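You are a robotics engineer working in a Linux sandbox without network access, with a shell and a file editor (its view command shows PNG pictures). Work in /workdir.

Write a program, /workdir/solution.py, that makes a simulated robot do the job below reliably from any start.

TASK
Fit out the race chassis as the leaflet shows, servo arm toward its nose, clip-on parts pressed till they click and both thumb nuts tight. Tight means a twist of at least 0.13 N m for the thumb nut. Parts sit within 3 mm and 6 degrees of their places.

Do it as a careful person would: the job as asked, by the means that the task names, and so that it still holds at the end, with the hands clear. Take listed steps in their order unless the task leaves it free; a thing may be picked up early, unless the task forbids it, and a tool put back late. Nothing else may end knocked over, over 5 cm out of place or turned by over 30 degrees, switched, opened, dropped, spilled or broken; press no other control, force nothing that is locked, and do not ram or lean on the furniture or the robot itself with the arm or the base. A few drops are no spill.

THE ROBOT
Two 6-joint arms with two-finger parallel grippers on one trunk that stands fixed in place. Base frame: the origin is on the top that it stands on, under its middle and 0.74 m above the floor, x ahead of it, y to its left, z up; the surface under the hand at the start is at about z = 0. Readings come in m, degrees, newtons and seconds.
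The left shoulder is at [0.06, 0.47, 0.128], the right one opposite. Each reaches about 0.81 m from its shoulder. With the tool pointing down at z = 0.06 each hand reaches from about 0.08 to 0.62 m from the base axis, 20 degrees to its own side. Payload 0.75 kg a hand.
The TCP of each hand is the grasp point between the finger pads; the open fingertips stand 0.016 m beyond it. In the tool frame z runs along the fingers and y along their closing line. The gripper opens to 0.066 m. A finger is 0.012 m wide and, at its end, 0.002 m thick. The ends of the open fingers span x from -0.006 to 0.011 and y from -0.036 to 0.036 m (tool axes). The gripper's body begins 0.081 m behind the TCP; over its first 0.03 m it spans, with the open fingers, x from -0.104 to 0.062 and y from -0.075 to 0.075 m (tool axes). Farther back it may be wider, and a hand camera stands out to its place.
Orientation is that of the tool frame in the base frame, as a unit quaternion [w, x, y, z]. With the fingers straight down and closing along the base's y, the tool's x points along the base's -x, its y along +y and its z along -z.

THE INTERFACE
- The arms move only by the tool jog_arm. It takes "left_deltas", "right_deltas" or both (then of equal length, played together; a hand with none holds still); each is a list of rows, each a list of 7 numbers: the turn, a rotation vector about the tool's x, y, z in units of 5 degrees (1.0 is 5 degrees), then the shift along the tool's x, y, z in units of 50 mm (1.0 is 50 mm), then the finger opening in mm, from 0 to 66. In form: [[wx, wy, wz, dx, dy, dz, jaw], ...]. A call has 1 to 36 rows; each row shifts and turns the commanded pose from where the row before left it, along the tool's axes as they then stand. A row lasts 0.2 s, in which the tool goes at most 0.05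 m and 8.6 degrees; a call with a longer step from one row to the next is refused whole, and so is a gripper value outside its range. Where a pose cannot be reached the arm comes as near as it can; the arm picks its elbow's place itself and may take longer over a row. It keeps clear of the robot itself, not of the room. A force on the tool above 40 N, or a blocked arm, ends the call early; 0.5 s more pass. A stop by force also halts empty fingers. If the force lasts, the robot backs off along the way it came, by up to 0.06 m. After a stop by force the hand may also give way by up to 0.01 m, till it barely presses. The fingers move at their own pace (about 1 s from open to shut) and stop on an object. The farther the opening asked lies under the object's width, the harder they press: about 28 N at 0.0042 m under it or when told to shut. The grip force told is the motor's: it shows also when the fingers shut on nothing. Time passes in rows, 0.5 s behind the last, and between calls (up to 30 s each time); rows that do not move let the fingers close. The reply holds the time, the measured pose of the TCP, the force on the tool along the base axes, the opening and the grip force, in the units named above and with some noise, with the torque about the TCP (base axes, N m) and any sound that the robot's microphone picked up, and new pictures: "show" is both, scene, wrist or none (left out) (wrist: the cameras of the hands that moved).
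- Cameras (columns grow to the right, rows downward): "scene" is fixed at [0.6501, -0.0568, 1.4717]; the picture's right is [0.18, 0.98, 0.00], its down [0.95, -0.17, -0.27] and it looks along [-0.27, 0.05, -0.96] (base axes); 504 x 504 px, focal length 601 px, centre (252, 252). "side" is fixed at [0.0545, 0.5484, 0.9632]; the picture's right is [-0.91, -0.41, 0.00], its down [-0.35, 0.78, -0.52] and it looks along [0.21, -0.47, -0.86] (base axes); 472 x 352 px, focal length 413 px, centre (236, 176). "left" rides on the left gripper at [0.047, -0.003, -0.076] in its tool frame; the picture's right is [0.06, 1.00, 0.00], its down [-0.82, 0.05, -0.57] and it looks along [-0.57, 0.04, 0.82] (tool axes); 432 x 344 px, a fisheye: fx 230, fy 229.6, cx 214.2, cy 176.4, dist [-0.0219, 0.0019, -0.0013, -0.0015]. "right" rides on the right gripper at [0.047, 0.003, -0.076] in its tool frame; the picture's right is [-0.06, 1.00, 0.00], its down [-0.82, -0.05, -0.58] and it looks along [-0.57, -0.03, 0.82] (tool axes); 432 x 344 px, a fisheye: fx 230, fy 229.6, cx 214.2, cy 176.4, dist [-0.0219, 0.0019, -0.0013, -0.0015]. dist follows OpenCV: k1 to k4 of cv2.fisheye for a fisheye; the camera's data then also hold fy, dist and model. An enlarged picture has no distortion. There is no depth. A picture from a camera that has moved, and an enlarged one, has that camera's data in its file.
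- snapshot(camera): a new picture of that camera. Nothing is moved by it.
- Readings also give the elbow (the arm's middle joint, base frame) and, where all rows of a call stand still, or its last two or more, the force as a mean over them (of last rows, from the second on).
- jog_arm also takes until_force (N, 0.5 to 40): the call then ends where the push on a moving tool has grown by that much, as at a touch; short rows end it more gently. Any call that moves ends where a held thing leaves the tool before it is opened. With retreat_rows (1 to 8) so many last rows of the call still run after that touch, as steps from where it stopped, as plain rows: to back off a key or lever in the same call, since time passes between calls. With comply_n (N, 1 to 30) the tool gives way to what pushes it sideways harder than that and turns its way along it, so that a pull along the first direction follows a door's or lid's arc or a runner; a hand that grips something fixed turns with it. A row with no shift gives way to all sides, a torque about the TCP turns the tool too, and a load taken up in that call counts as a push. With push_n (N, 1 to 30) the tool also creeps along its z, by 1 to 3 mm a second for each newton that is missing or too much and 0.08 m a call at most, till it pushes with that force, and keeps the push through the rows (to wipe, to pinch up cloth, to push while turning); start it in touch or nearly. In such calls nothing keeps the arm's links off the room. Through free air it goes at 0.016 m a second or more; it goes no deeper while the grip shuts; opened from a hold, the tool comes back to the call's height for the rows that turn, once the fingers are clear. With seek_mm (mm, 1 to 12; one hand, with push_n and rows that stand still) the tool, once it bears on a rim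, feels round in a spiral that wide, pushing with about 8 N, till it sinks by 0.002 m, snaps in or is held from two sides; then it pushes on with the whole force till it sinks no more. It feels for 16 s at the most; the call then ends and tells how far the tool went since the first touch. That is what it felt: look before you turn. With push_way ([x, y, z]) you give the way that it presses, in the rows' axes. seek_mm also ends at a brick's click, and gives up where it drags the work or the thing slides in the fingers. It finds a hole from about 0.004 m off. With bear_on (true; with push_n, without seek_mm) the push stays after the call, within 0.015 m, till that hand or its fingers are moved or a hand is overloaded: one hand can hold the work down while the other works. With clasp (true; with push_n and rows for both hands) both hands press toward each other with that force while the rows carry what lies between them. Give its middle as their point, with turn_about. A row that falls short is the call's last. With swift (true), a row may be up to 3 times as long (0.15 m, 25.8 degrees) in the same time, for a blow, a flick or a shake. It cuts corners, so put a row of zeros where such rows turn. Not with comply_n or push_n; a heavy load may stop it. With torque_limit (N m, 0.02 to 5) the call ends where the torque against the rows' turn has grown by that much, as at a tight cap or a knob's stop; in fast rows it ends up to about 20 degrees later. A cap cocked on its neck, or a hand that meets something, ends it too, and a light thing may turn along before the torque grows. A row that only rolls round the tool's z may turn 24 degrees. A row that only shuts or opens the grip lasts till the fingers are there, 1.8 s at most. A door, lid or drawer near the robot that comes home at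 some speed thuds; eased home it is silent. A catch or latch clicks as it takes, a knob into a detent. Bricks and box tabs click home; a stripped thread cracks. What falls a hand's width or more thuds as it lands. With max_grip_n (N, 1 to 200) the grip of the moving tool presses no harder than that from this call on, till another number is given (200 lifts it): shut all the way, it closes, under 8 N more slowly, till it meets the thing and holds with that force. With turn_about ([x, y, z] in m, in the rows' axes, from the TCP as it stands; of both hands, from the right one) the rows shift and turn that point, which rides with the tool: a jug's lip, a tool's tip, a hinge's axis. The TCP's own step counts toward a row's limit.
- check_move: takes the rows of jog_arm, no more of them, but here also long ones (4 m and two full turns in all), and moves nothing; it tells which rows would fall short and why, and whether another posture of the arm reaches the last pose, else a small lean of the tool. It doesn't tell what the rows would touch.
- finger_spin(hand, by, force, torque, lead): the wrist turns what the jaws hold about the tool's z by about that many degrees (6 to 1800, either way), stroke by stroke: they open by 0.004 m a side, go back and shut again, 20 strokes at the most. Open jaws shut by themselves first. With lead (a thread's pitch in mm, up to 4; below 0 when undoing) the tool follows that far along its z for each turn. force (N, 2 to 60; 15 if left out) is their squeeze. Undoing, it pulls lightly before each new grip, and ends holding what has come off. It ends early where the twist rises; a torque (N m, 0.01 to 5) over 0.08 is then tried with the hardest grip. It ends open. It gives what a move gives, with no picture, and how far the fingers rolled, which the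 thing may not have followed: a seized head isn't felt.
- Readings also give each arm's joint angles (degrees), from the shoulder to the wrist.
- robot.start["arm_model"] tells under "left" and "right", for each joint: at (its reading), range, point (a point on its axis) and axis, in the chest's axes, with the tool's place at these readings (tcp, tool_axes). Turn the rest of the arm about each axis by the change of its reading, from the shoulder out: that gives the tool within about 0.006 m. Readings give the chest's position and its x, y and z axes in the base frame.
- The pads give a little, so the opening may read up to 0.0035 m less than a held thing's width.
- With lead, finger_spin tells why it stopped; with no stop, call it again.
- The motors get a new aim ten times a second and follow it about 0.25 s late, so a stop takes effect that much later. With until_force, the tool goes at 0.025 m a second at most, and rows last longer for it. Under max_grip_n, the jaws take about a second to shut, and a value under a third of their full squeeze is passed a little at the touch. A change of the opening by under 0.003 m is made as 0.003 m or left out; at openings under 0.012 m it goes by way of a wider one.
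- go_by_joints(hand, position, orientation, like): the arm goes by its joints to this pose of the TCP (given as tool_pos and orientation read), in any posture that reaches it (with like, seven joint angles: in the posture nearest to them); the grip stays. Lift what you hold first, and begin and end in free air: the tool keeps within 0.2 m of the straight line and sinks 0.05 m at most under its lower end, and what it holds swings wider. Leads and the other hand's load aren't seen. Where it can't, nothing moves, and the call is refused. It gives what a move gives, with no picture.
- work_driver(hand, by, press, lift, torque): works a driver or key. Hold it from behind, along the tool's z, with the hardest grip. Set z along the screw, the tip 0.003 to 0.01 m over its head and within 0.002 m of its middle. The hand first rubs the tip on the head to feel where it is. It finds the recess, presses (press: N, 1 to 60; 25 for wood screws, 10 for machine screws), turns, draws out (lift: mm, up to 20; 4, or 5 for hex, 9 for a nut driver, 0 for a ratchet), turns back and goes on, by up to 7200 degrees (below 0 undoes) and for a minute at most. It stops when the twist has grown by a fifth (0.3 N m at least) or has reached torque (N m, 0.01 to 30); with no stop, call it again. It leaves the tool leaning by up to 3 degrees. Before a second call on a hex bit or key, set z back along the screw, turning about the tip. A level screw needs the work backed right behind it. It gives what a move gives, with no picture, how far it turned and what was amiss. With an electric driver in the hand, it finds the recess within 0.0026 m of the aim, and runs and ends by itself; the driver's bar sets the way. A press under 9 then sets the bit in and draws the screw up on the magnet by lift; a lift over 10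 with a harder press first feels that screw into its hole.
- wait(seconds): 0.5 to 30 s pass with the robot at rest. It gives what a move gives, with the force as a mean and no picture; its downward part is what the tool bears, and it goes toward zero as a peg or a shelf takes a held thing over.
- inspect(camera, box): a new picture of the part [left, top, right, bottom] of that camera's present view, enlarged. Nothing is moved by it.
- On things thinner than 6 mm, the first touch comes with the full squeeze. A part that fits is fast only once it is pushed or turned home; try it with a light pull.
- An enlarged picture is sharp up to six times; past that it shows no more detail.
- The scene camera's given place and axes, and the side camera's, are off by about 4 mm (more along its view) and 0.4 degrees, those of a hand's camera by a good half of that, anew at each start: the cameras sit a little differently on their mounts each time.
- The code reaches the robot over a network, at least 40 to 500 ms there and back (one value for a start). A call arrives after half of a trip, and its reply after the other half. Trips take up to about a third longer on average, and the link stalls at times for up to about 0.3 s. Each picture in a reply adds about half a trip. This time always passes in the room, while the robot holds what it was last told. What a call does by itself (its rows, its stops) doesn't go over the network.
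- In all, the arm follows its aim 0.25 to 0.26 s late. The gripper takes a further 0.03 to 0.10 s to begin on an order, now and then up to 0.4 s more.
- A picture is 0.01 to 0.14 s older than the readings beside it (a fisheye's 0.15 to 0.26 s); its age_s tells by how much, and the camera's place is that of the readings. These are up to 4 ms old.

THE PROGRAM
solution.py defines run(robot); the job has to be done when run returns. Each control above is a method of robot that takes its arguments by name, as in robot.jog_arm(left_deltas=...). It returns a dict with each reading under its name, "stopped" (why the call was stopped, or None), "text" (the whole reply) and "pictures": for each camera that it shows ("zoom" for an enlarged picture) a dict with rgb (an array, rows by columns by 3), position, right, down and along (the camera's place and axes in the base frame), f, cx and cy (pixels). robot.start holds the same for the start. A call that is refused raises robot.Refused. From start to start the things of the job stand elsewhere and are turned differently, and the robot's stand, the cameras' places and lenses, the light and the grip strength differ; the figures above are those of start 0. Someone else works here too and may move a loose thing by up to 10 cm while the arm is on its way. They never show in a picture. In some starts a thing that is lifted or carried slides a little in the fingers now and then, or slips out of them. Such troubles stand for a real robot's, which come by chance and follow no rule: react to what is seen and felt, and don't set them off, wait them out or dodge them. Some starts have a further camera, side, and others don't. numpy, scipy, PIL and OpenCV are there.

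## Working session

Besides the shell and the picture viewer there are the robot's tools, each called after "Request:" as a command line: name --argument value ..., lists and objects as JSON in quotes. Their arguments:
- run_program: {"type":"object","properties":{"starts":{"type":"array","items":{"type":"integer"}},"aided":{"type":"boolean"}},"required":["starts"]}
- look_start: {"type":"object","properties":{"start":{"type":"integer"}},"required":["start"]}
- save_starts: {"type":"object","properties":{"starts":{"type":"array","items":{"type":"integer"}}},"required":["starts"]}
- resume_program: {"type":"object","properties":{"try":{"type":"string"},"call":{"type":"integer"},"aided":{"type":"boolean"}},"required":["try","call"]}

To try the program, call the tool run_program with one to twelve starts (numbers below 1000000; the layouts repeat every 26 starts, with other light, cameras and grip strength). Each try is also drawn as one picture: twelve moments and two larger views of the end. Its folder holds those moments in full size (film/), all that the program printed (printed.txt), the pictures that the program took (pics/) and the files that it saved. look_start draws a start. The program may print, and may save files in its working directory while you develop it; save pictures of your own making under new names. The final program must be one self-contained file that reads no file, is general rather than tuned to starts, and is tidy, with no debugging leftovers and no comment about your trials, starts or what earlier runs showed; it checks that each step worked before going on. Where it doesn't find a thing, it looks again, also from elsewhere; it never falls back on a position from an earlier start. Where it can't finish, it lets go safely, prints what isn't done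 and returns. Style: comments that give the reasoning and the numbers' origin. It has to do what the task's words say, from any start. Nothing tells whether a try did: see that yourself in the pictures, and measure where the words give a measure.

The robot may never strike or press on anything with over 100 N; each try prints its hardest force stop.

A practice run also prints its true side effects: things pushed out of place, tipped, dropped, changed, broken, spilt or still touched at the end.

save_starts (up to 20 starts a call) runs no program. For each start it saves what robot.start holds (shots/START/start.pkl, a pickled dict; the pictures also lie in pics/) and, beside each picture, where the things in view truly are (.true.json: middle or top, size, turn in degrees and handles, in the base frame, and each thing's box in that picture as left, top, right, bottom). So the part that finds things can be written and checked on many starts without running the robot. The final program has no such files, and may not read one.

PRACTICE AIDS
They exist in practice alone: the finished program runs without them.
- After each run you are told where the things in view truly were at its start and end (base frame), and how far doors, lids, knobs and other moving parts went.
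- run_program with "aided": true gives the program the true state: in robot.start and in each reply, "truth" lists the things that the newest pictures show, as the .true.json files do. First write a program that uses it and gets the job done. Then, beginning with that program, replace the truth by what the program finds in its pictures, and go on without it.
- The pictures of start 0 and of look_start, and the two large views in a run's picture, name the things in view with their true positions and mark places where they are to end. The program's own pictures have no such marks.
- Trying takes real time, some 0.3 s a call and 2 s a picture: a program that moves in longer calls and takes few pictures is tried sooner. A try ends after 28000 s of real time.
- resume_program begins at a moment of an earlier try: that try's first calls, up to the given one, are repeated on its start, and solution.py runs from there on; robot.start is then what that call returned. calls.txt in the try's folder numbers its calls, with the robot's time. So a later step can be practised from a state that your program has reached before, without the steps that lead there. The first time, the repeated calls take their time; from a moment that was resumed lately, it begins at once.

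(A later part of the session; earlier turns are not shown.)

```bash
cd /workdir && cat src/f_arm.py src/g_calibration.py
```

```text
# ----------------------------------------------------------------------------
# The arms
# ----------------------------------------------------------------------------

# Lengths of the links, from robot.start["arm_model"].
UPPER_ARM, FOREARM, WRIST = np.array([59.55, 0, 300]), 300.0, 199.8
# The joints' ranges less a margin. The elbow keeps 25 degrees away from full stretch, because
# nearer to it the robot follows its rows badly.
JOINTS_LOW = np.array([-165, -98, 36, -110, 8, -168])
JOINTS_HIGH = np.array([165, 66, 170, 110, 122, 168])
# Torque for each degree that a joint trails its aim (N m), from pressing on the table.
JOINT_STIFFNESS = np.radians([43, 265, 227, 10.4, 37, 10.4])
OPEN = 66.0
TIP = np.array([0, 0, 16.0])
# At this height of the TCP a held part passes 20 mm over the chassis' rear tower.
TRAVEL_HEIGHT = 170.0


class Stopped(Exception):
    """A move ended before its last row."""


def upright(yaw):
    """The tool's turn with the fingers straight down; at yaw 0 the camera is on the robot's side."""
    return turn(Z * yaw) @ turn(Y * 180)


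class Arm:
    """One arm. Its readings differ from the true joints by offsets that are found by sight."""

    def __init__(self, robot, name, sounds):
        self.robot, self.name, self.side = robot, name, -1 if name == 'left' else 1
        start = robot.start
        self.shoulder = 1000 * np.add(start['arm_model'][name]['point'][1], start['chest position'])
        self.offsets = np.zeros(6)
        self.lens = start['pictures'][name]
        axes = np.c_[self.lens['right'], self.lens['down'], self.lens['along']]
        camera = pose(Rotation.from_matrix(axes).as_matrix(), np.multiply(self.lens['position'], 1000))
        self.mount = inv(self.read_pose(start)) @ camera
        self.told_mount = self.mount.copy()
        self.take_in(start)
        self.aim, self.jaw, self.in_step = self.reading.copy(), OPEN, False
        self.trim, self.sounds = np.zeros((2, 6)), sounds

    # Kinematics

    def chain(self, q):
        """The tool's pose, and a point on each joint's axis with the axis itself."""
        T, points, axes = shift(*self.shoulder), [], []
        spin = Z * self.side
        links = [(0, 0, 0), (0, 0, 0), UPPER_ARM, (0, 0, FOREARM), (0, 0, 0), (0, 0, 0)]
        for link, axis, degrees in zip(links, [spin, Y, Y, spin, Y, spin], q):
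            T = T @ shift(*link) @ turn(axis * degrees)
            points.append(T[:3, 3])
            axes.append(T[:3, :3] @ axis)
        return T @ shift(z=WRIST), np.array(points), np.array(axes)

    def place(self, q):
        return self.chain(q)[0]

    def rates(self, q, point=(0, 0, 0)):
        """Turn and shift of a point of the tool for one degree of each joint."""
        T, points, axes = self.chain(q)
        return np.c_[axes, np.cross(axes, apply(T, point) - points) * math.radians(1)].T

    def solve(self, T, slack=0.0):
        """The joints, elbow up, that give this pose; None if it is out of reach."""
        x, y, z = apply(T, (0, 0, -WRIST)) - self.shoulder
        reach, upper = math.hypot(x, y, z), length(UPPER_ARM)
        bend = (reach ** 2 - upper ** 2 - FOREARM ** 2) / (2 * upper * FOREARM)
        if abs(bend) >= 1:
            return None
        kink = math.degrees(math.atan2(UPPER_ARM[0], UPPER_ARM[2]))
        rise = math.acos((reach ** 2 + upper ** 2 - FOREARM ** 2) / (2 * reach * upper))
        waist = math.degrees(math.atan2(y, x))
        shoulder = math.degrees(math.atan2(math.hypot(x, y), z) - rise) - kink
        elbow = math.degrees(math.acos(bend)) + kink
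        W = inv(turn(Z * waist) @ turn(Y * (shoulder + elbow))) @ T
        roll, pitch, twist = np.degrees([math.atan2(W[1, 2], W[0, 2]), math.acos(min(W[2, 2], 1)),
                                         math.atan2(W[2, 1], -W[2, 0])])
        q = np.array([waist * self.side, shoulder, elbow, roll * self.side, pitch, twist * self.side])
        return q if (q > JOINTS_LOW - slack).all() and (q < JOINTS_HIGH + slack).all() else None

    # Readings

    def read_pose(self, reply):
        w, x, y, z = reply[self.name + '_orientation']
        return pose(Rotation.from_quat([x, y, z, w]).as_matrix(),
                    np.multiply(reply[self.name + '_tool_pos'], 1000))

    def take_in(self, reply):
        # The joints are told to 0.1 degree only; the tool's pose gives the next digit.
        q = np.delete(reply[self.name + '_joint angles'], 2)
        J = self.rates(q) / 0.04
        error = gap(self.read_pose(reply), self.place(q)) / 0.04
        self.reading = q + np.linalg.solve(J.T @ J + np.eye(6) / 0.04 ** 2, J.T @ error)
        self.width, self.squeeze = 1000 * reply[self.name + '_gripper_width'], reply[self.name + '_grip_force']
        self.reply = reply  # DEBUG

    @property
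    def joints(self):
        return self.reading + self.offsets

    @property
    def tool(self):
        return self.place(self.joints)

    @property
    def eye(self):
        return self.tool @ self.mount

    # Sight

    def zoom(self, point, size):
        """An enlarged picture of about size mm round a point."""
        lens, local = self.lens, apply(inv(self.eye), point)
        off_axis = math.radians(angle(local, Z))
        off_axis *= np.polyval([*lens['dist'][::-1], 1], off_axis ** 2)
        pixel = (lens['cx'], lens['cy']) + lens['f'] * off_axis * unit(local[:2])
        height, width = lens['rgb'].shape[:2]
        half = np.clip(lens['f'] * math.atan2(size / 2, length(local)), width / 12, height / 2)
        pixel = np.clip(pixel, half, (width - half, height - half))
        reply = self.robot.inspect(camera=self.name, box=[int(v) for v in (*pixel - half, *pixel + half)])
        return Picture(reply['pictures']['zoom'], self.eye)

    def viewpoint(self, point, distance, yaw, slant):
        """The tool pose that shows a point in the clear, just ahead of the open fingers.

        The line of sight runs slant degrees from straight down, toward the heading yaw.
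        """
        sight = turn(Y * -16)[:3, 2]
        T = upright(yaw) @ turn(Y * (16 - slant))
        return shift(*(point - apply(T, self.mount[:3, 3] + sight * distance))) @ T

    # Moves

    def call(self, control, **arguments):
        reply = getattr(self.robot, control)(**arguments)
        self.take_in(reply)
        self.sounds += re.findall('snap|pop', reply.get('heard') or '')
        return reply

    def idle_aim(self):
        """The aim at which the joints carry the arm and no more; at any other, they creep."""
        return self.reading + self.lead(self.joints).mean(0)

    def lose_step(self, why):
        """After a stop the robot holds the arm where it is, and counts further rows from there."""
        self.aim, self.in_step = self.idle_aim(), False
        raise Stopped(why)

    def fall_in_step(self):
        """Rows add up from the robot's own last command; an absolute move makes that known."""
        aim = np.clip(self.idle_aim(), JOINTS_LOW - 6, JOINTS_HIGH + 4)
        T = self.place(aim)
        x, y, z, w = Rotation.from_matrix(T[:3, :3]).as_quat()
        self.call('go_by_joints', hand=self.name, position=(T[:3, 3] / 1000).tolist(),
                  orientation=[float(v) for v in (w, x, y, z)], like=np.insert(aim, 2, 0).tolist())
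        self.aim, self.in_step = aim, True

    def play(self, aims, jaw=None, hold=0, **options):
        """Leads the aim through these joint readings, in rows that jog_arm takes."""
        self.jaw = self.jaw if jaw is None else float(np.clip(jaw, 0, OPEN))
        steps, q, T = [], self.aim, self.place(self.aim)
        pending = list(aims)
        pending += (pending[-1:] or [q]) * hold
        while pending:
            T_next = self.place(pending[0])
            step = inv(T) @ T_next
            if length(step[:3, 3]) > 49 or length(turn_of(step)) > 8.5:
                pending.insert(0, (q + pending[0]) / 2)
                continue
            q, T = pending.pop(0), T_next
            steps.append((q, [*(turn_of(step) / 5), *(step[:3, 3] / 50), self.jaw]))
        for first in range(0, len(steps), 36):
            batch = steps[first:first + 36]
            rows = [[float(v) for v in row] for _, row in batch]
            reply = self.call('jog_arm', **{self.name + '_deltas': rows}, **options)
            self.aim = batch[-1][0].copy()
            if reply['stopped'] or 'out of reach' in reply['text']:
                self.lose_step(reply['stopped'] or 'out of reach')

    def lead(self, q):
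        """How far the aim has to lie from joints that are falling (row 0) or rising (row 1).

        Measured by rocking each joint: the shoulder's sag and friction grow with the reach.
        """
        reach = length(apply(self.place(q), (0, 0, -WRIST))[:2] - self.shoulder[:2])
        sag = np.array([0, 0.06 - 0.0031 * reach, -0.3, 0, 0, 0])
        friction = np.array([0.15, 0.35 + 0.0019 * reach, 0.38, 0.15, 0.19, 0.1])
        return np.array([sag - friction, sag + friction]) + self.trim

    def aim_for(self, q, q_before):
        """The aim that brings the joints from q_before to q against their friction."""
        rising = (1 + np.clip((q - q_before) / 0.05, -1, 1)) / 2
        low, high = self.lead(q)
        return q - self.offsets + low + (high - low) * rising

    def learn_lead(self, asked):
        """Notes how far each joint that was asked to move, in free air, trails its aim."""
        surplus = self.aim - self.reading - self.lead(self.joints)
        if self.reading[2] < JOINTS_LOW[2] + 2:
            return
        if np.abs(surplus).min(0).max() > 2:
            # That is more than friction: the robot's command isn't what it is taken to be.
            self.lose_step('the arm fell behind')
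        surplus = np.clip(surplus, -0.6, 0.6)
        for j in np.flatnonzero(np.abs(asked) > 0.05):
            k = int(asked[j] > 0)
            self.trim[k, j] += 0.4 * surplus[k, j]
            self.trim[1 - k, j] += 0.15 * surplus[k, j]

    def follow(self, path, jaw=None, hold=1, free=True):
        path = [self.joints] + path
        # The way that each joint goes is judged over the last few rows.
        aims = [self.aim_for(q, path[max(0, k - 3)]) for k, q in enumerate(path[1:])]
        # The robot may leave out steps of under half a degree; a brief roll makes it take them.
        self.play(aims[:-1] + [aims[-1] + (0, 0, 0, 0, 0, 1.2), aims[-1]], jaw, hold)
        if free:
            self.learn_lead(path[-1] - path[max(0, len(path) - 5)])

    def line(self, T, start=None, pace=12.0):
        """Joints along the straight line to T, at most pace mm or half as many degrees apart."""
        start = self.tool if start is None else start
        step = gap(T, start)
        count = math.ceil(max(length(step[3:]), 2 * length(step[:3]), 0.1) / pace)
        path = [self.solve(nudge(start, step * k / count, start[:3, 3]), slack=10)
                for k in range(1, count + 1)]
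        if any(q is None for q in path):
            raise Stopped('out of reach')
        return path

    def glide(self, T, pace=12.0, jaw=None, hold=1, free=True):
        """Moves the tool along a straight line to T."""
        self.follow(self.line(T, pace=pace), jaw, hold, free)

    def settle(self, T, point=TIP, within=0.5, tries=8):
        """Works off what friction has left of the way to T, judged at a point of the tool."""
        trim = self.trim.copy()
        for _ in range(tries):
            error = gap(T, self.tool, point)
            if length(error[3:5]) < within and abs(error[5]) < 2.5 * within and length(error[:3]) < 0.7:
                return
            self.glide(T)
        if length(gap(T, self.tool, point)[3:]) > 2:
            # Something is in the way, and what seemed to be friction was contact.
            self.trim = trim

    def raised(self, T, height, pivot=(0, 0, 0)):
        """T lifted to this height; where that is out of reach, the tool leans outward."""
        T = shift(z=max(0.0, height - T[2, 3])) @ T
        axis = np.cross(unit((T[:3, 3] - self.shoulder) * (1, 1, 0)), Z)
        for lean in itertools.chain(range(0, 50, 2), range(-2, -30, -2)):
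            leaning = nudge(T, np.r_[axis * lean, 0, 0, 0], apply(T, pivot))
            if self.solve(leaning) is not None:
                return leaning
        raise Stopped('out of reach')

    def lift(self, height):
        self.glide(self.raised(self.tool, self.tool[2, 3] + height), pace=6, free=False)

    def standing(self, tip, roll):
        """The tool as upright as the reach allows, its tips at a point and its last joint at roll."""
        bearing = math.degrees(math.atan2(*(tip - self.shoulder)[1::-1]))
        for lean in range(50):
            T = shift(*tip) @ upright(bearing) @ turn(Y * -lean) @ shift(*-TIP)
            if self.solve(T) is not None:
                return T @ turn(Z * roll)
        return shift(*tip)

    def travel(self, T, jaw=None, height=TRAVEL_HEIGHT):
        """Goes up to a safe height, across, and straight down to T."""
        if self.tool[2, 3] < height - 10:
            self.glide(self.raised(self.tool, height), pace=20, hold=0, free=False)
        if not self.in_step:
            self.fall_in_step()
        over = self.raised(T, height)
        start, sweep = self.joints, self.solve(over) - self.joints
        count = math.ceil(np.abs(sweep / (3, 3, 4, 5, 5, 7)).max()) + 2
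        path = [start + sweep * (1 - math.cos(math.pi * k / count)) / 2 for k in range(1, count + 1)]
        # Joints that turn evenly may let the tool dip on the way.
        path = [q if self.place(q)[2, 3] > height - 10 else self.solve(self.raised(self.place(q), height - 10))
                for q in path]
        self.follow(path, jaw, hold=2)
        if T[2, 3] < over[2, 3] - 0.1:
            self.glide(T, pace=15, hold=2)

    def yield_to(self, q, force, point):
        """How far the joints give when a point of the tool presses with this force (N, base axes)."""
        torque = self.rates(q, point)[3:].T @ force / math.radians(1) / 1000
        return torque / JOINT_STIFFNESS

    def press(self, T, force, point, pace=3.0):
        """Moves on to T, and there builds up a downward force at a point of the tool.

        The aims allow for each joint's give, so that the push has no sideways part.
        """
        path = [self.joints] + self.line(T, pace=pace)
        aims = [self.aim_for(q, path[0]) for q in path[1:]]
        aims[-1] = self.aim_for(path[-1], self.solve(shift(z=4) @ T, slack=10))
        give, steps = self.yield_to(path[-1], -Z * force, point), math.ceil(force / 4)
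        self.play(aims + [aims[-1] + give * (k + 1) / steps for k in range(steps)], hold=1)

    def ease(self):
        """Takes the load off the joints, so that the hand neither creeps nor springs when it lets go."""
        self.play([self.idle_aim()], hold=1)

    def roll(self, to, **options):
        """Turns the last joint alone, in one call; upward is clockwise from above."""
        twists = np.linspace(self.aim[5], to * self.side - self.offsets[5], 37)[1:]
        self.play([np.r_[self.aim[:5], twist] for twist in twists], **options)

    def set_jaw(self, jaw, limit=200):
        self.play([self.aim], jaw, hold=2, max_grip_n=limit)
# ----------------------------------------------------------------------------
# Calibration: the chassis serves as the target for both hand cameras.
# ----------------------------------------------------------------------------

CHASSIS_HEIGHT = 28.0
# Heading, slant, distance, and how far to the arm's own side: they move every joint widely.
CALIBRATION_VIEWS = [(-45, 35, 290, 0), (-100, 30, 290, 0), (0, 30, 290, 20), (40, 25, 280, 70),
                     (-60, 50, 330, 0), (-150, 25, 280, 60), (-60, 15, 270, 80), (-20, 35, 380, 50)]


def calibrate(arms, chassis, middle, sightings):
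    """Fits the arms' joint offsets, their cameras' mounts and the chassis' pose to all sightings.

    A sighting: (arm, joint readings, the chassis in the camera's frame, the fit's information).
    """
    for _ in range(4):
        # Priors: the task's figures for joints and cameras; the chassis lies level on its jig.
        doubt = np.r_[0.15, 0.15, 99, 999, 999, 0.5,
                      np.tile([1, 1, 1, 2, 2, 4] + [0.3] * 3 + [2.5] * 3, 2)]
        away = np.r_[np.degrees(np.cross(Z, chassis[:3, 2])), 0, 0, chassis[2, 3] - CHASSIS_HEIGHT,
                     np.ravel([(arm.offsets, gap(arm.mount, arm.told_mount)) for arm in arms])]
        normal, pull = np.diag(doubt ** -2), -away / doubt ** 2
        for arm, reading, seen, information in sightings:
            q = reading + arm.offsets
            tool = arm.place(q)
            point, axes = apply(arm.mount @ seen, middle), tool[:3, :3]
            by_joints = arm.rates(q, point)
            lever = np.cross(np.eye(3), point - arm.mount[:3, 3]).T * math.radians(1)
            by_mount = np.block([[axes, 0 * axes], [axes @ lever, axes]])
            J = np.zeros((6, 30))
            first = 6 + 12 * arms.index(arm)
            J[:, :6], J[:, first:first + 12] = -np.eye(6), np.c_[by_joints, by_mount]
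            scatter = (np.linalg.inv(information + 1e-3 * np.eye(6)) + 0.04 ** 2 * by_joints @ by_joints.T
                       + np.diag(np.square([0.1] * 3 + [0.25] * 3)))
            error, weight = gap(tool @ arm.mount @ seen, chassis, middle), np.linalg.inv(scatter)
            # A sighting that disagrees with the rest counts for less.
            weight /= 1 + math.sqrt(error @ weight @ error / 6) / 3
            normal += J.T @ weight @ J
            pull -= J.T @ weight @ error
        step = np.linalg.solve(normal, pull)
        chassis = nudge(chassis, step[:6], apply(chassis, middle))
        for arm, (offsets, mount) in zip(arms, step[6:].reshape(2, 2, 6)):
            arm.offsets = arm.offsets + offsets
            arm.mount = nudge(arm.mount, mount, arm.mount[:3, 3])
    return chassis
```

```bash
cd /workdir && cat src/k_job.py
```

```text
# ----------------------------------------------------------------------------
# The job
# ----------------------------------------------------------------------------

# The wrist turns from -STROKE to STROKE with a nut, which is one call; the fingers pass the
# nut at this opening.
STROKE, NUT_OPENING = 145.0, 27.0
# A nut is tight from 0.13 N m on, and the pads slip on it at about 0.2 N m.
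TWIST = 0.15
# The pads' friction holds a push of this share of the squeeze.
HOLDING = 0.56
# A firm squeeze would shoot a part away if a frail grip lost it.
FRAIL_SQUEEZE = 8


class Load:
    """A part between the fingers, and its pose T in the tool's frame."""

    def __init__(self, arm, part, T, width, frail):
        self.arm, self.part, self.width, self.frail = arm, part, width, frail
        self.T = self.expected = T

    def thing(self):
        return self.part.shape, self.arm.tool @ self.T

    def fit_to(self, picture, others):
        """Fits the part to a picture whose camera is posed in the tool's frame.

        One picture tells the distance badly, so the pose that is expected from the pick counts
        for much, unless the part has clearly slid along the pads or turned between them.
        """
        shape = self.part.shape
        best = steady = fit(shape, self.expected, [picture], 12, (1.2, 2, 1.5, 0.6, 0.7, 0.6), others)
        poses = [nudge(self.T, np.r_[0, pitch, 0, 0, 0, 0], PAD) @ turn(Z * spin)
                 for pitch in steps(24, min(8, 130 / shape.radius)) for spin in self.part.spins]
        found = search(shape, poses, grid(steps(10, 1), [0], steps(13, 1)), [picture], 0.6, others, keep=3)
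        for T in [self.T] + [T for _, T in found]:
            slid = fit(shape, T, [picture], 12, (1.2, 5, 1.2, 3, 0.7, 3), others)
            if slid.support > max(steady.support + 0.04, best.support):
                best, self.expected = slid, slid.T
        self.T = best.T
        return best


def misfit(part, T, seat):
    """How far a part is off its seat: sideways and upward (mm), and its turn (degrees)."""
    error = gap(inv(seat) @ T, pose(), part.shape.middle)
    # Any turn about its own axis is right for what is round.
    counts = {'nut': (1, 1, 0), 'motor': (0, 1, 1)}.get(part.name, 1)
    return length(error[3:5]), error[5], length(error[:3] * counts)


def has_entered(part, T, seat):
    """Whether a part is past what it could catch on, so that a push would take it home."""
    sideways, upward, turned = misfit(part, T, seat)
    return sideways < 4 and turned < 8 and -5 < upward - part.rest < (0.6 * part.entry if part.clips else 3)


class Job(Bench):
    def __init__(self, robot):
        super().__init__(robot)
        self.load, self.doubts, self.troubles = None, [], (Trouble, Stopped, robot.Refused)

    # Planning

    def route_of(self, part):
        """Parts are laid aside between the pole and the jig, where both hands reach the table."""
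        x, others = (self.chassis[0, 3] - 132 + 55) / 2, self.objects(part)[1:] + self.boards
        spots = [(x, 0), (x + 10, 100), (x + 10, -100), (x + 25, 200), (x + 25, -200)]
        free = [spot for spot in spots if all(
            shape.distance(apply(inv(T), [(*spot, 6)]))[0] > part.shape.radius + 8 for shape, T in others)]
        return Route(self.arms, part, self.obstacles(part), self.chassis, free or spots)

    def plan(self, route, failed):
        """The next move of a part; failed: the grasps that have gone wrong."""
        part = route.part
        # Heights are seen to 2 mm only, but the part shows where the ground under it is.
        ground = clearance(apply(part.T, part.shape.corners), [(TABLE, pose())] + self.boards)
        source = Station(part, part.T, self.obstacles(part, ground if abs(ground) < 4 else 0))
        dislikes = sum(3.0 * (np.linalg.norm(part.grasps[:, :3, :3] - part.grasps[k, :3, :3], axis=(1, 2)) < 0.5)
                       for k in failed)
        move = route.first_move(source, dislikes)
        if move.arm is None:
            raise Trouble('there is no way to take it')
        self.note('plan', part.name, move.arm.name, 'stage %.0f' % tilt_of(move.target.T) if move.target.seat is None else 'seat', move.cost, 'lean', part.leans[move.grasp], 'pad', apply(part.grasps[move.grasp], PAD), 'w', part.widths[move.grasp], 'ground', ground, 'tilts', 180 - tilt_of(move.source.tools[move.grasp]), 180 - tilt_of(move.target.tools[move.grasp]))  # DEBUG
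        return move

    # Taking

    def check_place(self, arm, part):
        """Looks once more from just before the grasp, where the camera errs as the fingers do."""
        shape, point = part.shape, apply(part.T, part.shape.middle)
        picture = arm.zoom(point, 2 * shape.radius + 30)
        others = self.near(point, part) + [fingers_of(arm)]
        found = search(shape, [part.T], grid(steps(7, 0.7), steps(7, 0.7), [0]), [picture], 0.6, others)
        seen = max((fit(shape, T, [picture], 12, (1.5, 1.5, 1.5, 2, 2, 0.8), others)
                    for T in [part.T, found[0][1]]), key=lambda f: f.support)
        self.note('hover', seen.support, gap(seen.T, part.T, shape.middle))  # DEBUG
        self.show([picture], shape, seen.T)  # DEBUG
        if seen.support < part.clear:
            raise Trouble("it isn't where it was")
        part.T = seen.T

    def look_in_hand(self):
        load = self.load
        arm, part = load.arm, load.part
        point = apply(arm.tool @ load.T, part.shape.middle)
        picture = arm.zoom(point, 2 * part.shape.radius + 22)
        picture.frame = arm.mount
        others = [(shape, inv(arm.tool) @ T) for shape, T in self.near(point, part) + [fingers_of(arm)]]
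        before, expected = load.T, load.expected  # DEBUG
        seen = load.fit_to(picture, others)
        self.note('in hand', seen.support, gap(seen.T, before, part.shape.middle), 'SLID' if load.expected is not expected else '', round(arm.width, 1))  # DEBUG
        self.show([picture], part.shape, seen.T, others)  # DEBUG
        self.keep('hand', part.name, before, expected, picture, arm.width, seen.T)  # DEBUG
        if seen.support < 0.7 * part.clear:
            raise Trouble("it isn't seen between the fingers")

    def pick(self, part, move):
        arm, grasp, width = self.use(move.arm), part.grasps[move.grasp], part.widths[move.grasp]
        arm.travel(arm.raised(part.T @ grasp @ shift(z=-BACK_OFF), 0), OPEN)
        self.check_place(arm, part)
        tool = part.T @ grasp
        # The aim is put right while the fingertips are still 3 mm short of the part.
        depth = apply(inv(tool) @ part.T, part.shape.corners)[:, 2].min() - TIP[2]
        over = tool @ shift(z=max(depth - 3, -20))
        arm.glide(over, pace=8, jaw=move.source.known[arm, move.grasp][1])
        arm.settle(over, within=1)
        arm.glide(tool @ shift(z=-1), pace=4, free=False)
        arm.settle(tool, tries=3)
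        self.note('at grasp', gap(arm.tool, tool, TIP))  # DEBUG
        if length(gap(arm.tool, tool, TIP)[3:]) > 3.5:
            raise Trouble("the fingers don't get round it")
        frail = part.frail[move.grasp]
        if frail:
            room = apply(tool, hand_points(arm.jaw))[:, 2].min() - apply(part.T, part.shape.corners)[:, 2].min()
            arm.press(shift(z=-room - 0.5) @ tool, 1.5, TIP)
            self.note('grounded', room, gap(arm.tool, tool, TIP))  # DEBUG
        arm.ease()
        reached = arm.tool
        arm.set_jaw(0, FRAIL_SQUEEZE if frail else 200)
        self.note('width', arm.width, width, arm.reply[arm.name + '_grip_force'])  # DEBUG
        if not max(width - 4.5, 0.6) < arm.width < width + 4:
            raise Trouble('the fingers missed it')
        # The pads square the part up; only its place along them and its lean stay as they were.
        off = gap(inv(reached) @ part.T, inv(grasp), apply(grasp, PAD))
        self.load = Load(arm, part, nudge(inv(grasp), off * (0, 1, 0, 1, 0, 1), PAD), width, frail)
        part.T = None
        arm.lift(30)
        self.look_in_hand()

    # Leaving

    def carry(self, route, target):
        """Takes the load to just above a station; to another one, if it slides too far for that."""
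        load = self.load
        for _ in range(4):
            target, before = route.destination(load, target), load.T
            height = 15 if target.seat is None else load.part.entry + 10
            load.arm.travel(load.arm.raised(shift(z=height) @ target.T @ inv(load.T), 0))
            self.look_in_hand()
            if load.part.shape.apart(load.T, before) < 2.5 or route.destination(load, target) is target:
                break
        return target

    def let_go(self, play):
        load, self.load = self.load, None
        load.part.T, load.part.seen_by = load.arm.tool @ load.T, set()
        load.arm.ease()
        load.arm.set_jaw(load.width + play)
        load.arm.lift(30)

    def set_down(self, station):
        load, T = self.load, station.T
        arm, held = load.arm, load.T
        arm.glide(shift(z=5) @ T @ inv(held), pace=4)
        arm.settle(shift(z=4) @ T @ inv(held), held[:3, 3], within=1.5, tries=2)
        arm.press(shift(z=-1) @ T @ inv(held), 0.5 if load.frail else 3, held[:3, 3])
        self.note('set down', gap(arm.tool @ held, T))  # DEBUG
        self.let_go(14)
        load.part.T = station.rests

    @property
    def clicked(self):
        """A clip snaps as it takes, and pops if it is pulled off again."""
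        return self.sounds[-1:] == ['snap']

    def hover(self, seat, aside):
        """Brings the load to just above its seat, judging both afresh as it comes down."""
        load = self.load
        arm, part = load.arm, load.part
        for height in (part.entry + 5, part.entry + 1.5):
            if height < part.entry + 2:
                self.look_in_hand()
            self.look_at_chassis(arm, part, [load.thing()])
            tool = self.chassis @ seat @ shift(z=height) @ inv(load.T) @ shift(x=aside)
            arm.glide(tool, pace=3)
            arm.settle(tool, load.T[:3, 3])
            self.note('over seat', gap(arm.tool @ load.T, self.chassis @ seat))  # DEBUG

    def insert(self, seat):
        """Lowers the load onto its seat and presses it in; lifts it and tries anew if it catches."""
        load = self.load
        arm, part = load.arm, load.part
        # The camera judges worst along the tool's x, so further tries go to either side along it.
        for aside in (0, 0.9, -0.9, 0, 1.7, -1.7):
            if not self.clicked:
                self.hover(seat, aside)
            tool = self.chassis @ seat @ shift(z=part.rest) @ inv(load.T) @ shift(x=aside)
            for force in part.forces:
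                # Going on where the part slides in the fingers would only set them on its host.
                if force < HOLDING * arm.squeeze and arm.tool[2, 3] > tool[2, 3] - 1.5:
                    arm.press(tool, force, load.T[:3, 3])
                    self.note('pressed', force, gap(arm.tool @ load.T, self.chassis @ seat), np.array(arm.reply[arm.name + '_contact_force']), self.sounds)  # DEBUG
                if self.clicked:
                    return
            arm.ease()
            self.look_in_hand()
            self.look_at_chassis(arm, part, [load.thing()])
            self.note('seated', *misfit(part, arm.tool @ load.T, self.chassis @ seat))  # DEBUG
            if self.clicked or has_entered(part, arm.tool @ load.T, self.chassis @ seat):
                return
            arm.lift(part.entry + 8 - misfit(part, arm.tool @ load.T, self.chassis @ seat)[1])
            self.look_in_hand()
        raise Trouble("it doesn't go onto its seat")

    def press_home(self, arm, part, seat):
        """Presses a clip from above with shut fingers, harder than a grip can."""
        top = apply(self.chassis @ seat, (0, 0, part.shape.corners[:, 2].max()))
        # The fingertips lie along the chassis, across the heat sink's fins.
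        tool = shift(*top) @ upright(90 * arm.side) @ shift(*-TIP)
        over = arm.raised(shift(z=part.entry + 4) @ tool, 0, TIP)
        tool = shift(z=-part.entry - 4) @ over
        arm.travel(over, 0)
        arm.settle(over, within=1)
        for force in (6, 12, 17, 21, 25):
            if not self.clicked:
                arm.press(tool, force, TIP)
                self.note('top press', force, gap(arm.tool, tool, TIP), self.sounds)  # DEBUG
        arm.ease()
        arm.lift(30)
        arm.set_jaw(40)

    def sits(self, arm, part, seat):
        """Whether a part that was let go sits as it should; in doubt it is seen from more sides.

        Part and chassis are seen from the same posture, so that the arm's errors drop out.
        """
        shape, part.T = part.shape, self.chassis @ seat
        point = apply(part.T, shape.middle)
        for heading in (None, -45, 45):
            if heading is None or self.face(arm, point, 150 + shape.radius, 32, heading):
                self.look_at_chassis(arm, part)
                picture = arm.zoom(point, 2 * shape.radius + 24)
                others = self.near(point, part) + [fingers_of(arm)]
                seen = fit(shape, self.chassis @ seat, [picture], 12, (2, 2, 2, 1.5, 1.5, 1.2), others)
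                sideways, upward, turned = misfit(part, seen.T, self.chassis @ seat)
                self.note('sits', seen.support, sideways, upward, turned)  # DEBUG
                self.show([picture], shape, seen.T, others)  # DEBUG
                if seen.support > part.clear + 0.05 and math.hypot(sideways, upward) < 2.5 and turned < 5:
                    return True
        if not self.look_on_seat(arm, part):
            raise Trouble("it isn't seen on its seat")
        return False

    # The nuts

    def look_at_nut(self, arm, part):
        """The nut's pose on its stud; it is upright there, at any height and spin."""
        stud = self.chassis @ part.seats[0]
        picture = arm.zoom(apply(stud, (0, 0, 8)), 48)
        others = [fingers_of(arm)]
        found = search(part.shape, [stud @ turn(Z * spin) for spin in part.spins],
                       grid(steps(4, 0.7), steps(4, 0.7), np.arange(-1, 8, 0.7)), [picture], 0.35, others)
        seen = fit(part.shape, found[0][1], [picture], 8, (0.3, 0.3, 5, 2, 2, 3), others)
        self.note('nut', seen.support, gap(seen.T, stud))  # DEBUG
        self.show([picture], part.shape, seen.T, others)  # DEBUG
        self.keep('nut', stud, picture, arm.tool, arm.width)  # DEBUG
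        if seen.support < 0.8 * part.clear:
            part.T, part.seat = self.place_of(part), None
            raise Trouble("it isn't on its stud")
        return seen.T

    def grip_nut(self, arm, part):
        """The grip is centred anew for each stroke, or it would drag the chassis along."""
        nut = self.look_at_nut(arm, part)
        tool = arm.standing(apply(nut, (0, 0, 4.5)), -STROKE)
        if arm.tool[2, 3] > tool[2, 3] + 8:
            arm.settle(shift(z=11) @ tool, within=1)
            arm.glide(tool, pace=4, free=False)
        arm.settle(tool, tries=4)
        arm.ease()
        arm.set_jaw(0)
        if abs(arm.width - 18) > 3:
            raise Trouble('the fingers missed it')
        if misfit(part, nut, self.chassis @ part.seat)[1] > part.rest - 0.8:
            # The thread takes a nut only under a light push.
            arm.press(arm.tool, 1.5, TIP)

    def stroke(self, arm):
        """Turns the nut till its twist stops the wrist; returns after how many degrees, if it did."""
        start, stopped_at = arm.tool, None
        try:
            arm.roll(STROKE, torque_limit=TWIST)
        except Stopped as stop:
            if 'torque' not in str(stop):
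                raise
            stopped_at = arm.joints[5] * arm.side + STROKE
        self.note('stroke', stopped_at, gap(arm.tool, start, TIP)[3:], arm.width, arm.reply[arm.name + '_ft_torque'][2])  # DEBUG
        if length(gap(arm.tool, start, TIP)[3:5]) > 3.5 and stopped_at is None:
            raise Trouble('the fingers rolled off it')
        arm.ease()
        arm.set_jaw(NUT_OPENING)
        if not arm.in_step:
            arm.lift(20)
            arm.fall_in_step()
        arm.roll(-STROKE)
        return stopped_at

    def tighten(self, part):
        """Runs a nut down: six turns of 0.8 mm take eight strokes.

        It is tight once the twist stops a stroke right at its start, for the second time.
        """
        stud = apply(self.chassis, part.seat[:3, 3])
        arm = self.use(max(self.arms, key=lambda arm: tilt_of(arm.standing(stud + 10 * Z, 0))
                           + 0.5 * (arm is self.active)))
        arm.travel(arm.standing(stud + 30 * Z, -STROKE), NUT_OPENING)
        self.look_at_chassis(arm, part)
        stops = []
        for _ in range(18):
            self.grip_nut(arm, part)
            stopped_at = self.stroke(arm)
            stops = [] if stopped_at is None else stops + [stopped_at]
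            if len(stops) > 1 and stopped_at < 35:
                return arm.lift(20)
        raise Trouble("it doesn't get tight")

    # One part after the other

    def make_sure_of(self, arm, part, seat):
        """Finishes with a part that lies on its seat, out of the fingers."""
        if part.clips and not self.clicked:
            self.press_home(arm, part, seat)
        if part.name == 'nut' or self.sits(arm, part, seat):
            part.seat = seat
            if part.clips and not self.clicked:
                self.doubts.append(f'the {part.name} sits right, but gave no click')
        elif self.clicked:
            part.seat = seat
            self.doubts.append(f'the {part.name} clicked, but looks askew')

    def recover(self, part):
        """Frees the hand: a part that is still held is laid on the table, not dropped."""
        arm, load = self.active, self.load
        if load is not None and arm.width > max(load.width - 7, 0.6) and not self.clicked:
            with contextlib.suppress(*self.troubles):
                route = self.route_of(part)
                self.set_down(self.carry(route, route.destination(load)))
        if self.load is not None:
            part.T = arm.tool @ load.T
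        if part.T is not None:
            part.last_seen = apply(part.T, part.shape.middle)
        self.load = part.T = None
        with contextlib.suppress(*self.troubles):
            arm.ease()
            arm.set_jaw(max(arm.jaw, arm.width + 8))
            arm.lift(30)

    def move_on(self, part, failed):
        """Takes a loose part one leg further; failed collects the grasps that go wrong."""
        if part.T is None:
            self.look_for(part)
            for seat in part.seats:
                if has_entered(part, part.T, self.chassis @ seat):
                    return self.make_sure_of(self.active, part, seat)
        route = self.route_of(part)
        move = self.plan(route, failed)
        if move.arm not in part.seen_by:
            seen_by, point = part.seen_by, apply(part.T, part.shape.middle)
            if not self.identify(move.arm, point, [part], 12):
                raise Trouble("it isn't where it was")
            part.seen_by |= seen_by
            return
        self.sounds.clear()
        failed.append(move.grasp)
        self.pick(part, move)
        failed.pop()
        target = self.carry(route, move.target)
        if target.seat is None:
            return self.set_down(target)
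        self.insert(target.seat)
        self.let_go(6)
        self.make_sure_of(move.arm, part, target.seat)

    def fit_part(self, part):
        failed = []
        self.sounds.clear()
        for _ in range(20):
            try:
                if part.seat is None:
                    self.move_on(part, failed)
                if part.seat is not None:
                    if part.name == 'nut':
                        self.tighten(part)
                    return
            except self.troubles as trouble:
                print(f'{part.name}: {trouble}; trying again')
                self.recover(part)
        raise GivenUp(f"the {part.name} won't go on")

    def get_ready(self):
        for _ in range(3):
            try:
                self.calibrate()
                return self.take_stock()
            except self.troubles as trouble:
                print(f'{trouble}; trying again')
        raise GivenUp("the bench can't be made out")

    def do(self):
        left = list(self.parts)
        try:
            self.get_ready()
            while left:
                self.fit_part(left[0])
                left.pop(0)
        except Exception as reason:
            # Whatever has gone wrong, the hand still lets go and clears away.
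            import traceback; traceback.print_exc()  # DEBUG
            self.doubts.append(f"{reason}; not fitted: {', '.join(part.name for part in left)}")
            if self.load is not None:
                self.recover(self.load.part)
        with contextlib.suppress(*self.troubles):
            self.park(self.active)
        print('Not done: ' + '; '.join(self.doubts) if self.doubts else 'The chassis is fitted out.')


def run(robot):
    Job(robot).do()
```

```bash
cd /workdir && grep -n "plan wing" runs/030_start31/printed.txt | head -3; awk '/plan wing/{f=1} f{print; n++} n>45{exit}' runs/030_start31/printed.txt; echo ------; awk '/plan wing/{f=1} f{print; n++} n>45{exit}' runs/030_start37/printed.txt; echo -----;  awk '/plan fan/{f=1} f{print; n++} n>40{exit}' runs/030_start27/printed.txt; for s in 27 28 30 31 36 37; do echo == $s; grep "trying again" runs/030_start$s/printed.txt | uniq -c; done
```

```text
379:[1011] plan wing right seat 0.08 lean 0.0 pad [  0.  -39.3  18. ] w 2.6 ground -0.31 tilts 6.11 0.25
390:[1051] plan wing right seat 6.1 lean 35.0 pad [  0.  -39.3  18. ] w 2.6 ground 1.02 tilts 33.38 34.97
[1011] plan wing right seat 0.08 lean 0.0 pad [  0.  -39.3  18. ] w 2.6 ground -0.31 tilts 6.11 0.25
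[1016] hover 0.66 [-0.61 -1.75 -0.13  0.61 -0.95  0.1 ]
[1025] at grasp [ 0.04  0.02  0.22  0.45  0.02 -0.7 ]
[1027] width 1.9 2.6 27.3
[1029] in hand 0.75 [ 1.03 -0.35 -0.22 -0.34  0.33 -0.14]  1.9
wing: stopped in row 5 (right hand): the held thing left the tool; the commanded pose is now the measured one; trying again
[1038] chassis 0.62 441 [-0.24 -0.04  0.2   1.02  0.82  0.5 ]
[1042] identify ['wing'] wing 0.29 [ 364.49 -154.16  116.66] 25.97
[1044] spot yellow [ 390.18 -167.37   15.  ] 7957 False 0.72
[1051] identify ['wing'] wing 0.72 [ 379.25 -165.13   19.08] 7.57
[1051]    way 0.72 False 7.58 -7.18
[1051] plan wing right seat 6.1 lean 35.0 pad [  0.  -39.3  18. ] w 2.6 ground 1.02 tilts 33.38 34.97
[1055] hover 0.77 [-0.59 -0.07 -0.05 -0.52  0.42  0.61]
[1060] at grasp [ 0.16 -0.15  0.03  0.67  0.16  0.39]
[1062] width 1.9 2.6 27.4
[1064] in hand 0.66 [ 1.62 -0.28  0.41 -0.29  0.07 -0.21]  1.9
wing: stopped in row 7 (right hand): the held thing left the tool; the commanded pose is now the measured one; trying again
[1071] chassis 0.62 447 [-0.13 -0.02 -0.03 -0.17 -0.03  0.21]
[1075] identify ['wing'] wing 0.31 [ 368.68 -148.65   98.83] 7.77
[1077] spot yellow [ 360.65 -162.54   15.  ] 4129 False 0.92
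[1084] identify ['wing'] wing 0.71 [ 378.98 -157.84   15.9 ] 7.73
[1084]    way 0.71 False 7.76 -2.98
wing: there is no way to take it; trying again
[1089] chassis 0.63 453 [-0.04  0.02  0.   -0.29 -0.05 -0.07]
[1093] identify ['wing'] wing 0.31 [ 383.85 -148.94   95.26] 10.63
[1095] spot yellow [ 358.13 -162.6    15.  ] 4250 False 0.91
[1102] identify ['wing'] wing 0.72 [ 378.69 -157.62   16.35] 7.86
[1102]    way 0.72 False 7.87 -2.91
wing: there is no way to take it; trying again
[1107] chassis 0.62 443 [-0.05  0.02 -0.02 -0.11  0.06  0.1 ]
[1111] identify ['wing'] wing 0.32 [ 364.05 -157.59  120.55] 86.77
[1113] spot yellow [ 361.01 -162.41   15.  ] 4171 False 0.91
[1120] identify ['wing'] wing 0.72 [ 378.77 -157.89   15.84] 7.6
[1120]    way 0.72 False 7.63 -2.93
wing: there is no way to take it; trying again
[1125] chassis 0.62 446 [-0.05 -0.02  0.    0.24 -0.08  0.06]
[1129] identify ['wing'] wing 0.32 [ 363.71 -150.49  105.26] 6.51
[1131] spot yellow [ 358.85 -162.9    15.  ] 4340 False 0.9
[1138] identify ['wing'] wing 0.72 [ 378.89 -157.9    15.87] 7.71
[1138]    way 0.72 False 7.72 -2.95
wing: there is no way to take it; trying again
[1143] chassis 0.6 449 [-0.03 -0.   -0.04  0.07 -0.1   0.01]
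[1147] identify ['wing'] wing 0.3 [ 362.67 -146.73  108.7 ] 3.76
[1149] spot yellow [ 359.98 -162.3    15.  ] 4004 False 0.93
[1156] identify ['wing'] wing 0.73 [ 378.61 -157.71   16.62] 7.98
[1156]    way 0.72 False 8.02 -2.89
------
[899] plan wing right seat 0.0 lean 0.0 pad [  0.  -39.3  18. ] w 2.6 ground -1.07 tilts 0.88 0.46
[904] hover 0.78 [ 0.62 -0.75 -0.18  0.82 -0.83 -0.23]
[909] at grasp [ 0.14 -0.11 -0.19  0.42 -0.55 -0.94]
[911] width 1.8 2.6 30.1
[913] in hand 0.76 [-1.07 -0.11  0.04  0.53  0.06  0.51]  1.8
[918] in hand 0.72 [-0.15  0.02 -0.01 -0.07  0.14 -0.15]  1.8
[919] chassis 0.47 552 [-0.01  0.06  0.14 -1.36  0.52  0.04]
[922] over seat [ 0.06 -0.05  0.28  0.18 -0.04 17.65]
[923] in hand 0.71 [ 0.   -0.01 -0.02 -0.01  0.01 -0.02]  1.8
[924] chassis 0.49 548 [0.09 0.01 0.03 0.32 0.72 0.34]
[926] over seat [ 0.04  0.09  0.17 -0.16 -0.44 12.41]
[927] pressed 2 [ 0.4  -0.76  0.14  2.21 -0.7   5.41] [ 2.5  1.  12.3] []
[928] pressed 4 [ 0.3  -0.82  0.13  2.23 -0.96  5.13] [ 1.  -0.1 12.5] []
[930] in hand 0.73 [ 5.14 -0.75 -0.27 -0.19 -0.28 -1.97]  2.4
[931] chassis 0.45 496 [-0.03 -0.03  0.06 -0.44 -1.55 -1.29]
[931] seated 3.29 10.47 5.69
[933] in hand 0.71 [-4.96 -0.43  0.23  0.04  0.23  1.82]  1.8
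[934] chassis 0.48 572 [ 0.41  0.04 -0.08 -0.02 -0.96 -1.44]
[936] over seat [ 0.01 -0.07 -0.02  1.12 -0.23 17.13]
[937] in hand 0.71 [-0.17 -0.06  0.01  0.    0.05  0.05]  1.8
[938] chassis 0.45 565 [ 0.27 -0.04 -0.1   0.19  0.62 -0.22]
[939] over seat [ 0.03 -0.04  0.08  0.75 -0.41 14.07]
[940] pressed 2 [ 0.34 -0.12  0.22 -0.01  1.3   3.18] [ 1.3  3.4 11.1] []
[941] pressed 4 [ 0.08 -0.44  0.36  0.26  1.02  2.59] [ 3.9  5.3 15.1] []
[943] in hand 0.7 [ 1.15 -0.53  0.12 -0.06 -0.13 -0.61]  1.8
[944] chassis 0.46 480 [-0.17  0.03  0.13 -0.23 -0.63 -0.93]
[944] seated 1.97 4.51 1.55
[946] in hand 0.72 [-1.19 -0.05 -0.11 -0.07  0.1   0.48]  1.8
[947] chassis 0.46 559 [ 0.14 -0.    0.09 -0.17 -0.02 -0.94]
[952] over seat [-0.03 -0.1   0.07 -0.83 -0.01 16.87]
[953] in hand 0.72 [-0.05 -0.    0.01  0.    0.    0.03]  1.8
[954] chassis 0.46 549 [ 0.1   0.   -0.23  0.3   1.63  0.69]
[955] over seat [ 0.07 -0.11 -0.06 -1.06 -0.34 14.2 ]
[956] pressed 2 [ 0.24 -0.07  0.3  -1.03  0.42  4.16] [ 3.9  2.3 14. ] []
[957] pressed 4 [ 0.19 -0.12  0.25 -0.86 -0.01  3.61] [ 5.2  5.9 16.8] []
[959] in hand 0.71 [ 1.26 -0.18  0.13 -0.03 -0.14 -0.69]  1.8
[960] chassis 0.46 484 [-0.18  0.01  0.03 -0.57 -0.98 -0.81]
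[960] seated 1.37 5.56 1.75
[962] in hand 0.72 [-1.22 -0.14 -0.09  0.01  0.14  0.55]  1.8
[963] chassis 0.47 576 [ 0.27 -0.04  0.13  0.17 -0.7  -1.03]
[965] over seat [-0.05  0.09  0.05 -0.19 -0.25 16.55]
[966] in hand 0.72 [ 0.14  0.02 -0.02 -0.    0.01 -0.03]  1.8
[967] chassis 0.45 539 [-0.03  0.   -0.05  0.25  1.81  0.65]
[968] over seat [ 0.06  0.09 -0.09  0.19  0.09 14.04]
[969] pressed 2 [ 0.18 -0.24  0.23  0.34  0.4   5.41] [ 1.9  1.  13.7] []
[970] pressed 4 [ 0.17 -0.29  0.24  0.36  0.38  5.19] [ 2.5  3.6 14.9] []
-----
[279] plan fan left seat 1.28 lean -10.0 pad [0.  0.  9.5] w 30.0 ground -1.83 tilts 9.74 10.33
[284] hover 0.89 [0.01 0.16 0.13 0.3  0.29 0.19]
[287] at grasp [-0.13 -0.04  0.22 -0.29 -0.01 -1.07]
[289] width 28.8 30.0 33.1
[291] in hand 0.8 [-0.01  0.02 -0.04 -0.46 -0.41  0.44]  28.8
[296] in hand 0.76 [-0.03 -0.04 -0.04  0.14  0.   -0.18]  28.8
[297] chassis 0.67 519 [ 0.04  0.01 -0.04 -0.17 -0.69  0.2 ]
[299] over seat [ 0.07  0.02 -0.34  0.17 -0.4   8.12]
[300] in hand 0.83 [-0.08 -0.03  0.02 -0.02 -0.    0.03]  28.8
[301] chassis 0.66 535 [-0.09  0.02 -0.    0.03  0.01 -0.07]
[310] over seat [ 0.32 -0.11  0.16  0.37  1.14  2.89]
[311] pressed 2 [ 0.07 -0.15 -0.03  0.15  1.04  1.29] [ 1.8 -3.   6.7] []
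[312] pressed 6 [ 0.18 -0.06 -0.04  0.12  1.19  1.18] [ 4.2 -7.5 11.1] []
[313] pressed 10 [ 0.26 -0.43 -0.34  0.14  1.31  1.03] [-7.2  7.3  7.3] []
[314] pressed 14 [ 0.17 -0.49 -0.25 -0.04  1.28  0.85] [  5.6 -12.4  19.7] []
[315] pressed 18 [ 0.3  -0.83 -0.37 -0.11  1.03  0.81] [  8.7 -18.7  23.1] []
[317] in hand 0.81 [ 0.34 -0.81 -0.22 -0.08 -0.02 -0.35]  28.8
[318] chassis 0.64 531 [ 0.08 -0.   -0.03 -0.1   0.13 -0.24]
[318] seated 0.7 1.81 1.0
[320] in hand 0.76 [-0.11 -0.02 -0.   -0.04  0.02  0.08]  28.8
[321] chassis 0.63 563 [ 0.   -0.   -0.03  0.04  0.17 -0.2 ]
[330] over seat [-0.26 -0.1  -0.19  0.44  0.07  9.65]
[331] in hand 0.84 [-0.03 -0.04  0.05 -0.03  0.    0.05]  28.8
[332] chassis 0.67 524 [ 0.03 -0.04  0.04 -0.11 -0.07 -0.02]
[334] over seat [-0.03  0.09 -0.16 -0.22  0.94  3.9 ]
[335] pressed 2 [-0.2  -0.07 -0.23  0.3   0.36  1.62] [ 6.5 -8.4 11.1] []
[336] pressed 6 [ 0.   -0.36 -0.25  0.34  0.5   1.48] [-1.5  1.5  9.4] []
[337] pressed 10 [ 0.03 -0.38 -0.37  0.44  0.71  1.38] [ 10.2 -17.9  19.5] []
[338] pressed 14 [-0.08 -0.44 -0.29  0.16  1.07  1.19] [  8.5 -18.1  19.2] []
[339] pressed 18 [ 0.15 -0.82 -0.28 -0.09  1.15  0.86] [  8.8 -17.9  22.5] ['snap']
[349] top press 6 [-0.15 -0.09  0.08 -0.08  1.34  3.57] ['snap', 'pop']
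[350] top press 12 [ 0.04  0.   -0.18 -0.39  1.77  3.46] ['snap', 'pop']
[351] top press 17 [-0.21 -0.1  -0.14 -0.08  1.    3.27] ['snap', 'pop']
[352] top press 21 [ 0.14  0.02 -0.18 -0.49  1.91  3.17] ['snap', 'pop']
[353] top press 25 [-0.15 -0.11 -0.17 -1.17  2.56  3.47] ['snap', 'pop']
[357] chassis 0.72 728 [-0.2   0.01  0.01  0.32  0.16  0.04]
[358] sits 0.84 0.95 1.49 0.48
[358] plan cover left seat 0.1 lean -5.0 pad [ 0.  0. 11.] w 37.7 ground -0.67 tilts 5.19 5.47
[363] hover 0.8 [-1.42  0.55 -0.32  0.76 -0.35  0.09]
[369] at grasp [-0.09  0.07 -0.17  0.02 -0.14 -0.04]
[371] width 36.8 37.7 33.2
== 27
      2 nut: it isn't where it was; trying again
== 28
      1 the arm fell behind; trying again
      1 servo arm: stopped in row 18 (left hand): the held thing left the tool; the commanded pose is now the measured one; trying again
== 30
      1 speed controller: it isn't where it was; trying again
      1 motor: the fingers missed it; trying again
== 31
      1 fan: it isn't where it was; trying again
      1 servo arm: stopped in row 4 (left hand): the held thing left the tool; the commanded pose is now the measured one; trying again
      1 nut: it isn't where it was; trying again
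      1 nut: the fingers missed it; trying again
      1 wing: stopped in row 5 (right hand): the held thing left the tool; the commanded pose is now the measured one; trying again
      1 wing: stopped in row 7 (right hand): the held thing left the tool; the commanded pose is now the measured one; trying again
     18 wing: there is no way to take it; trying again
== 36
== 37
      1 servo arm: it isn't where it was; trying again
      8 wing: it doesn't go onto its seat; trying again
      1 wing: stopped in row 4 (right hand): the held thing left the tool; the commanded pose is now the measured one; trying again
      9 wing: there is no way to take it; trying again
```

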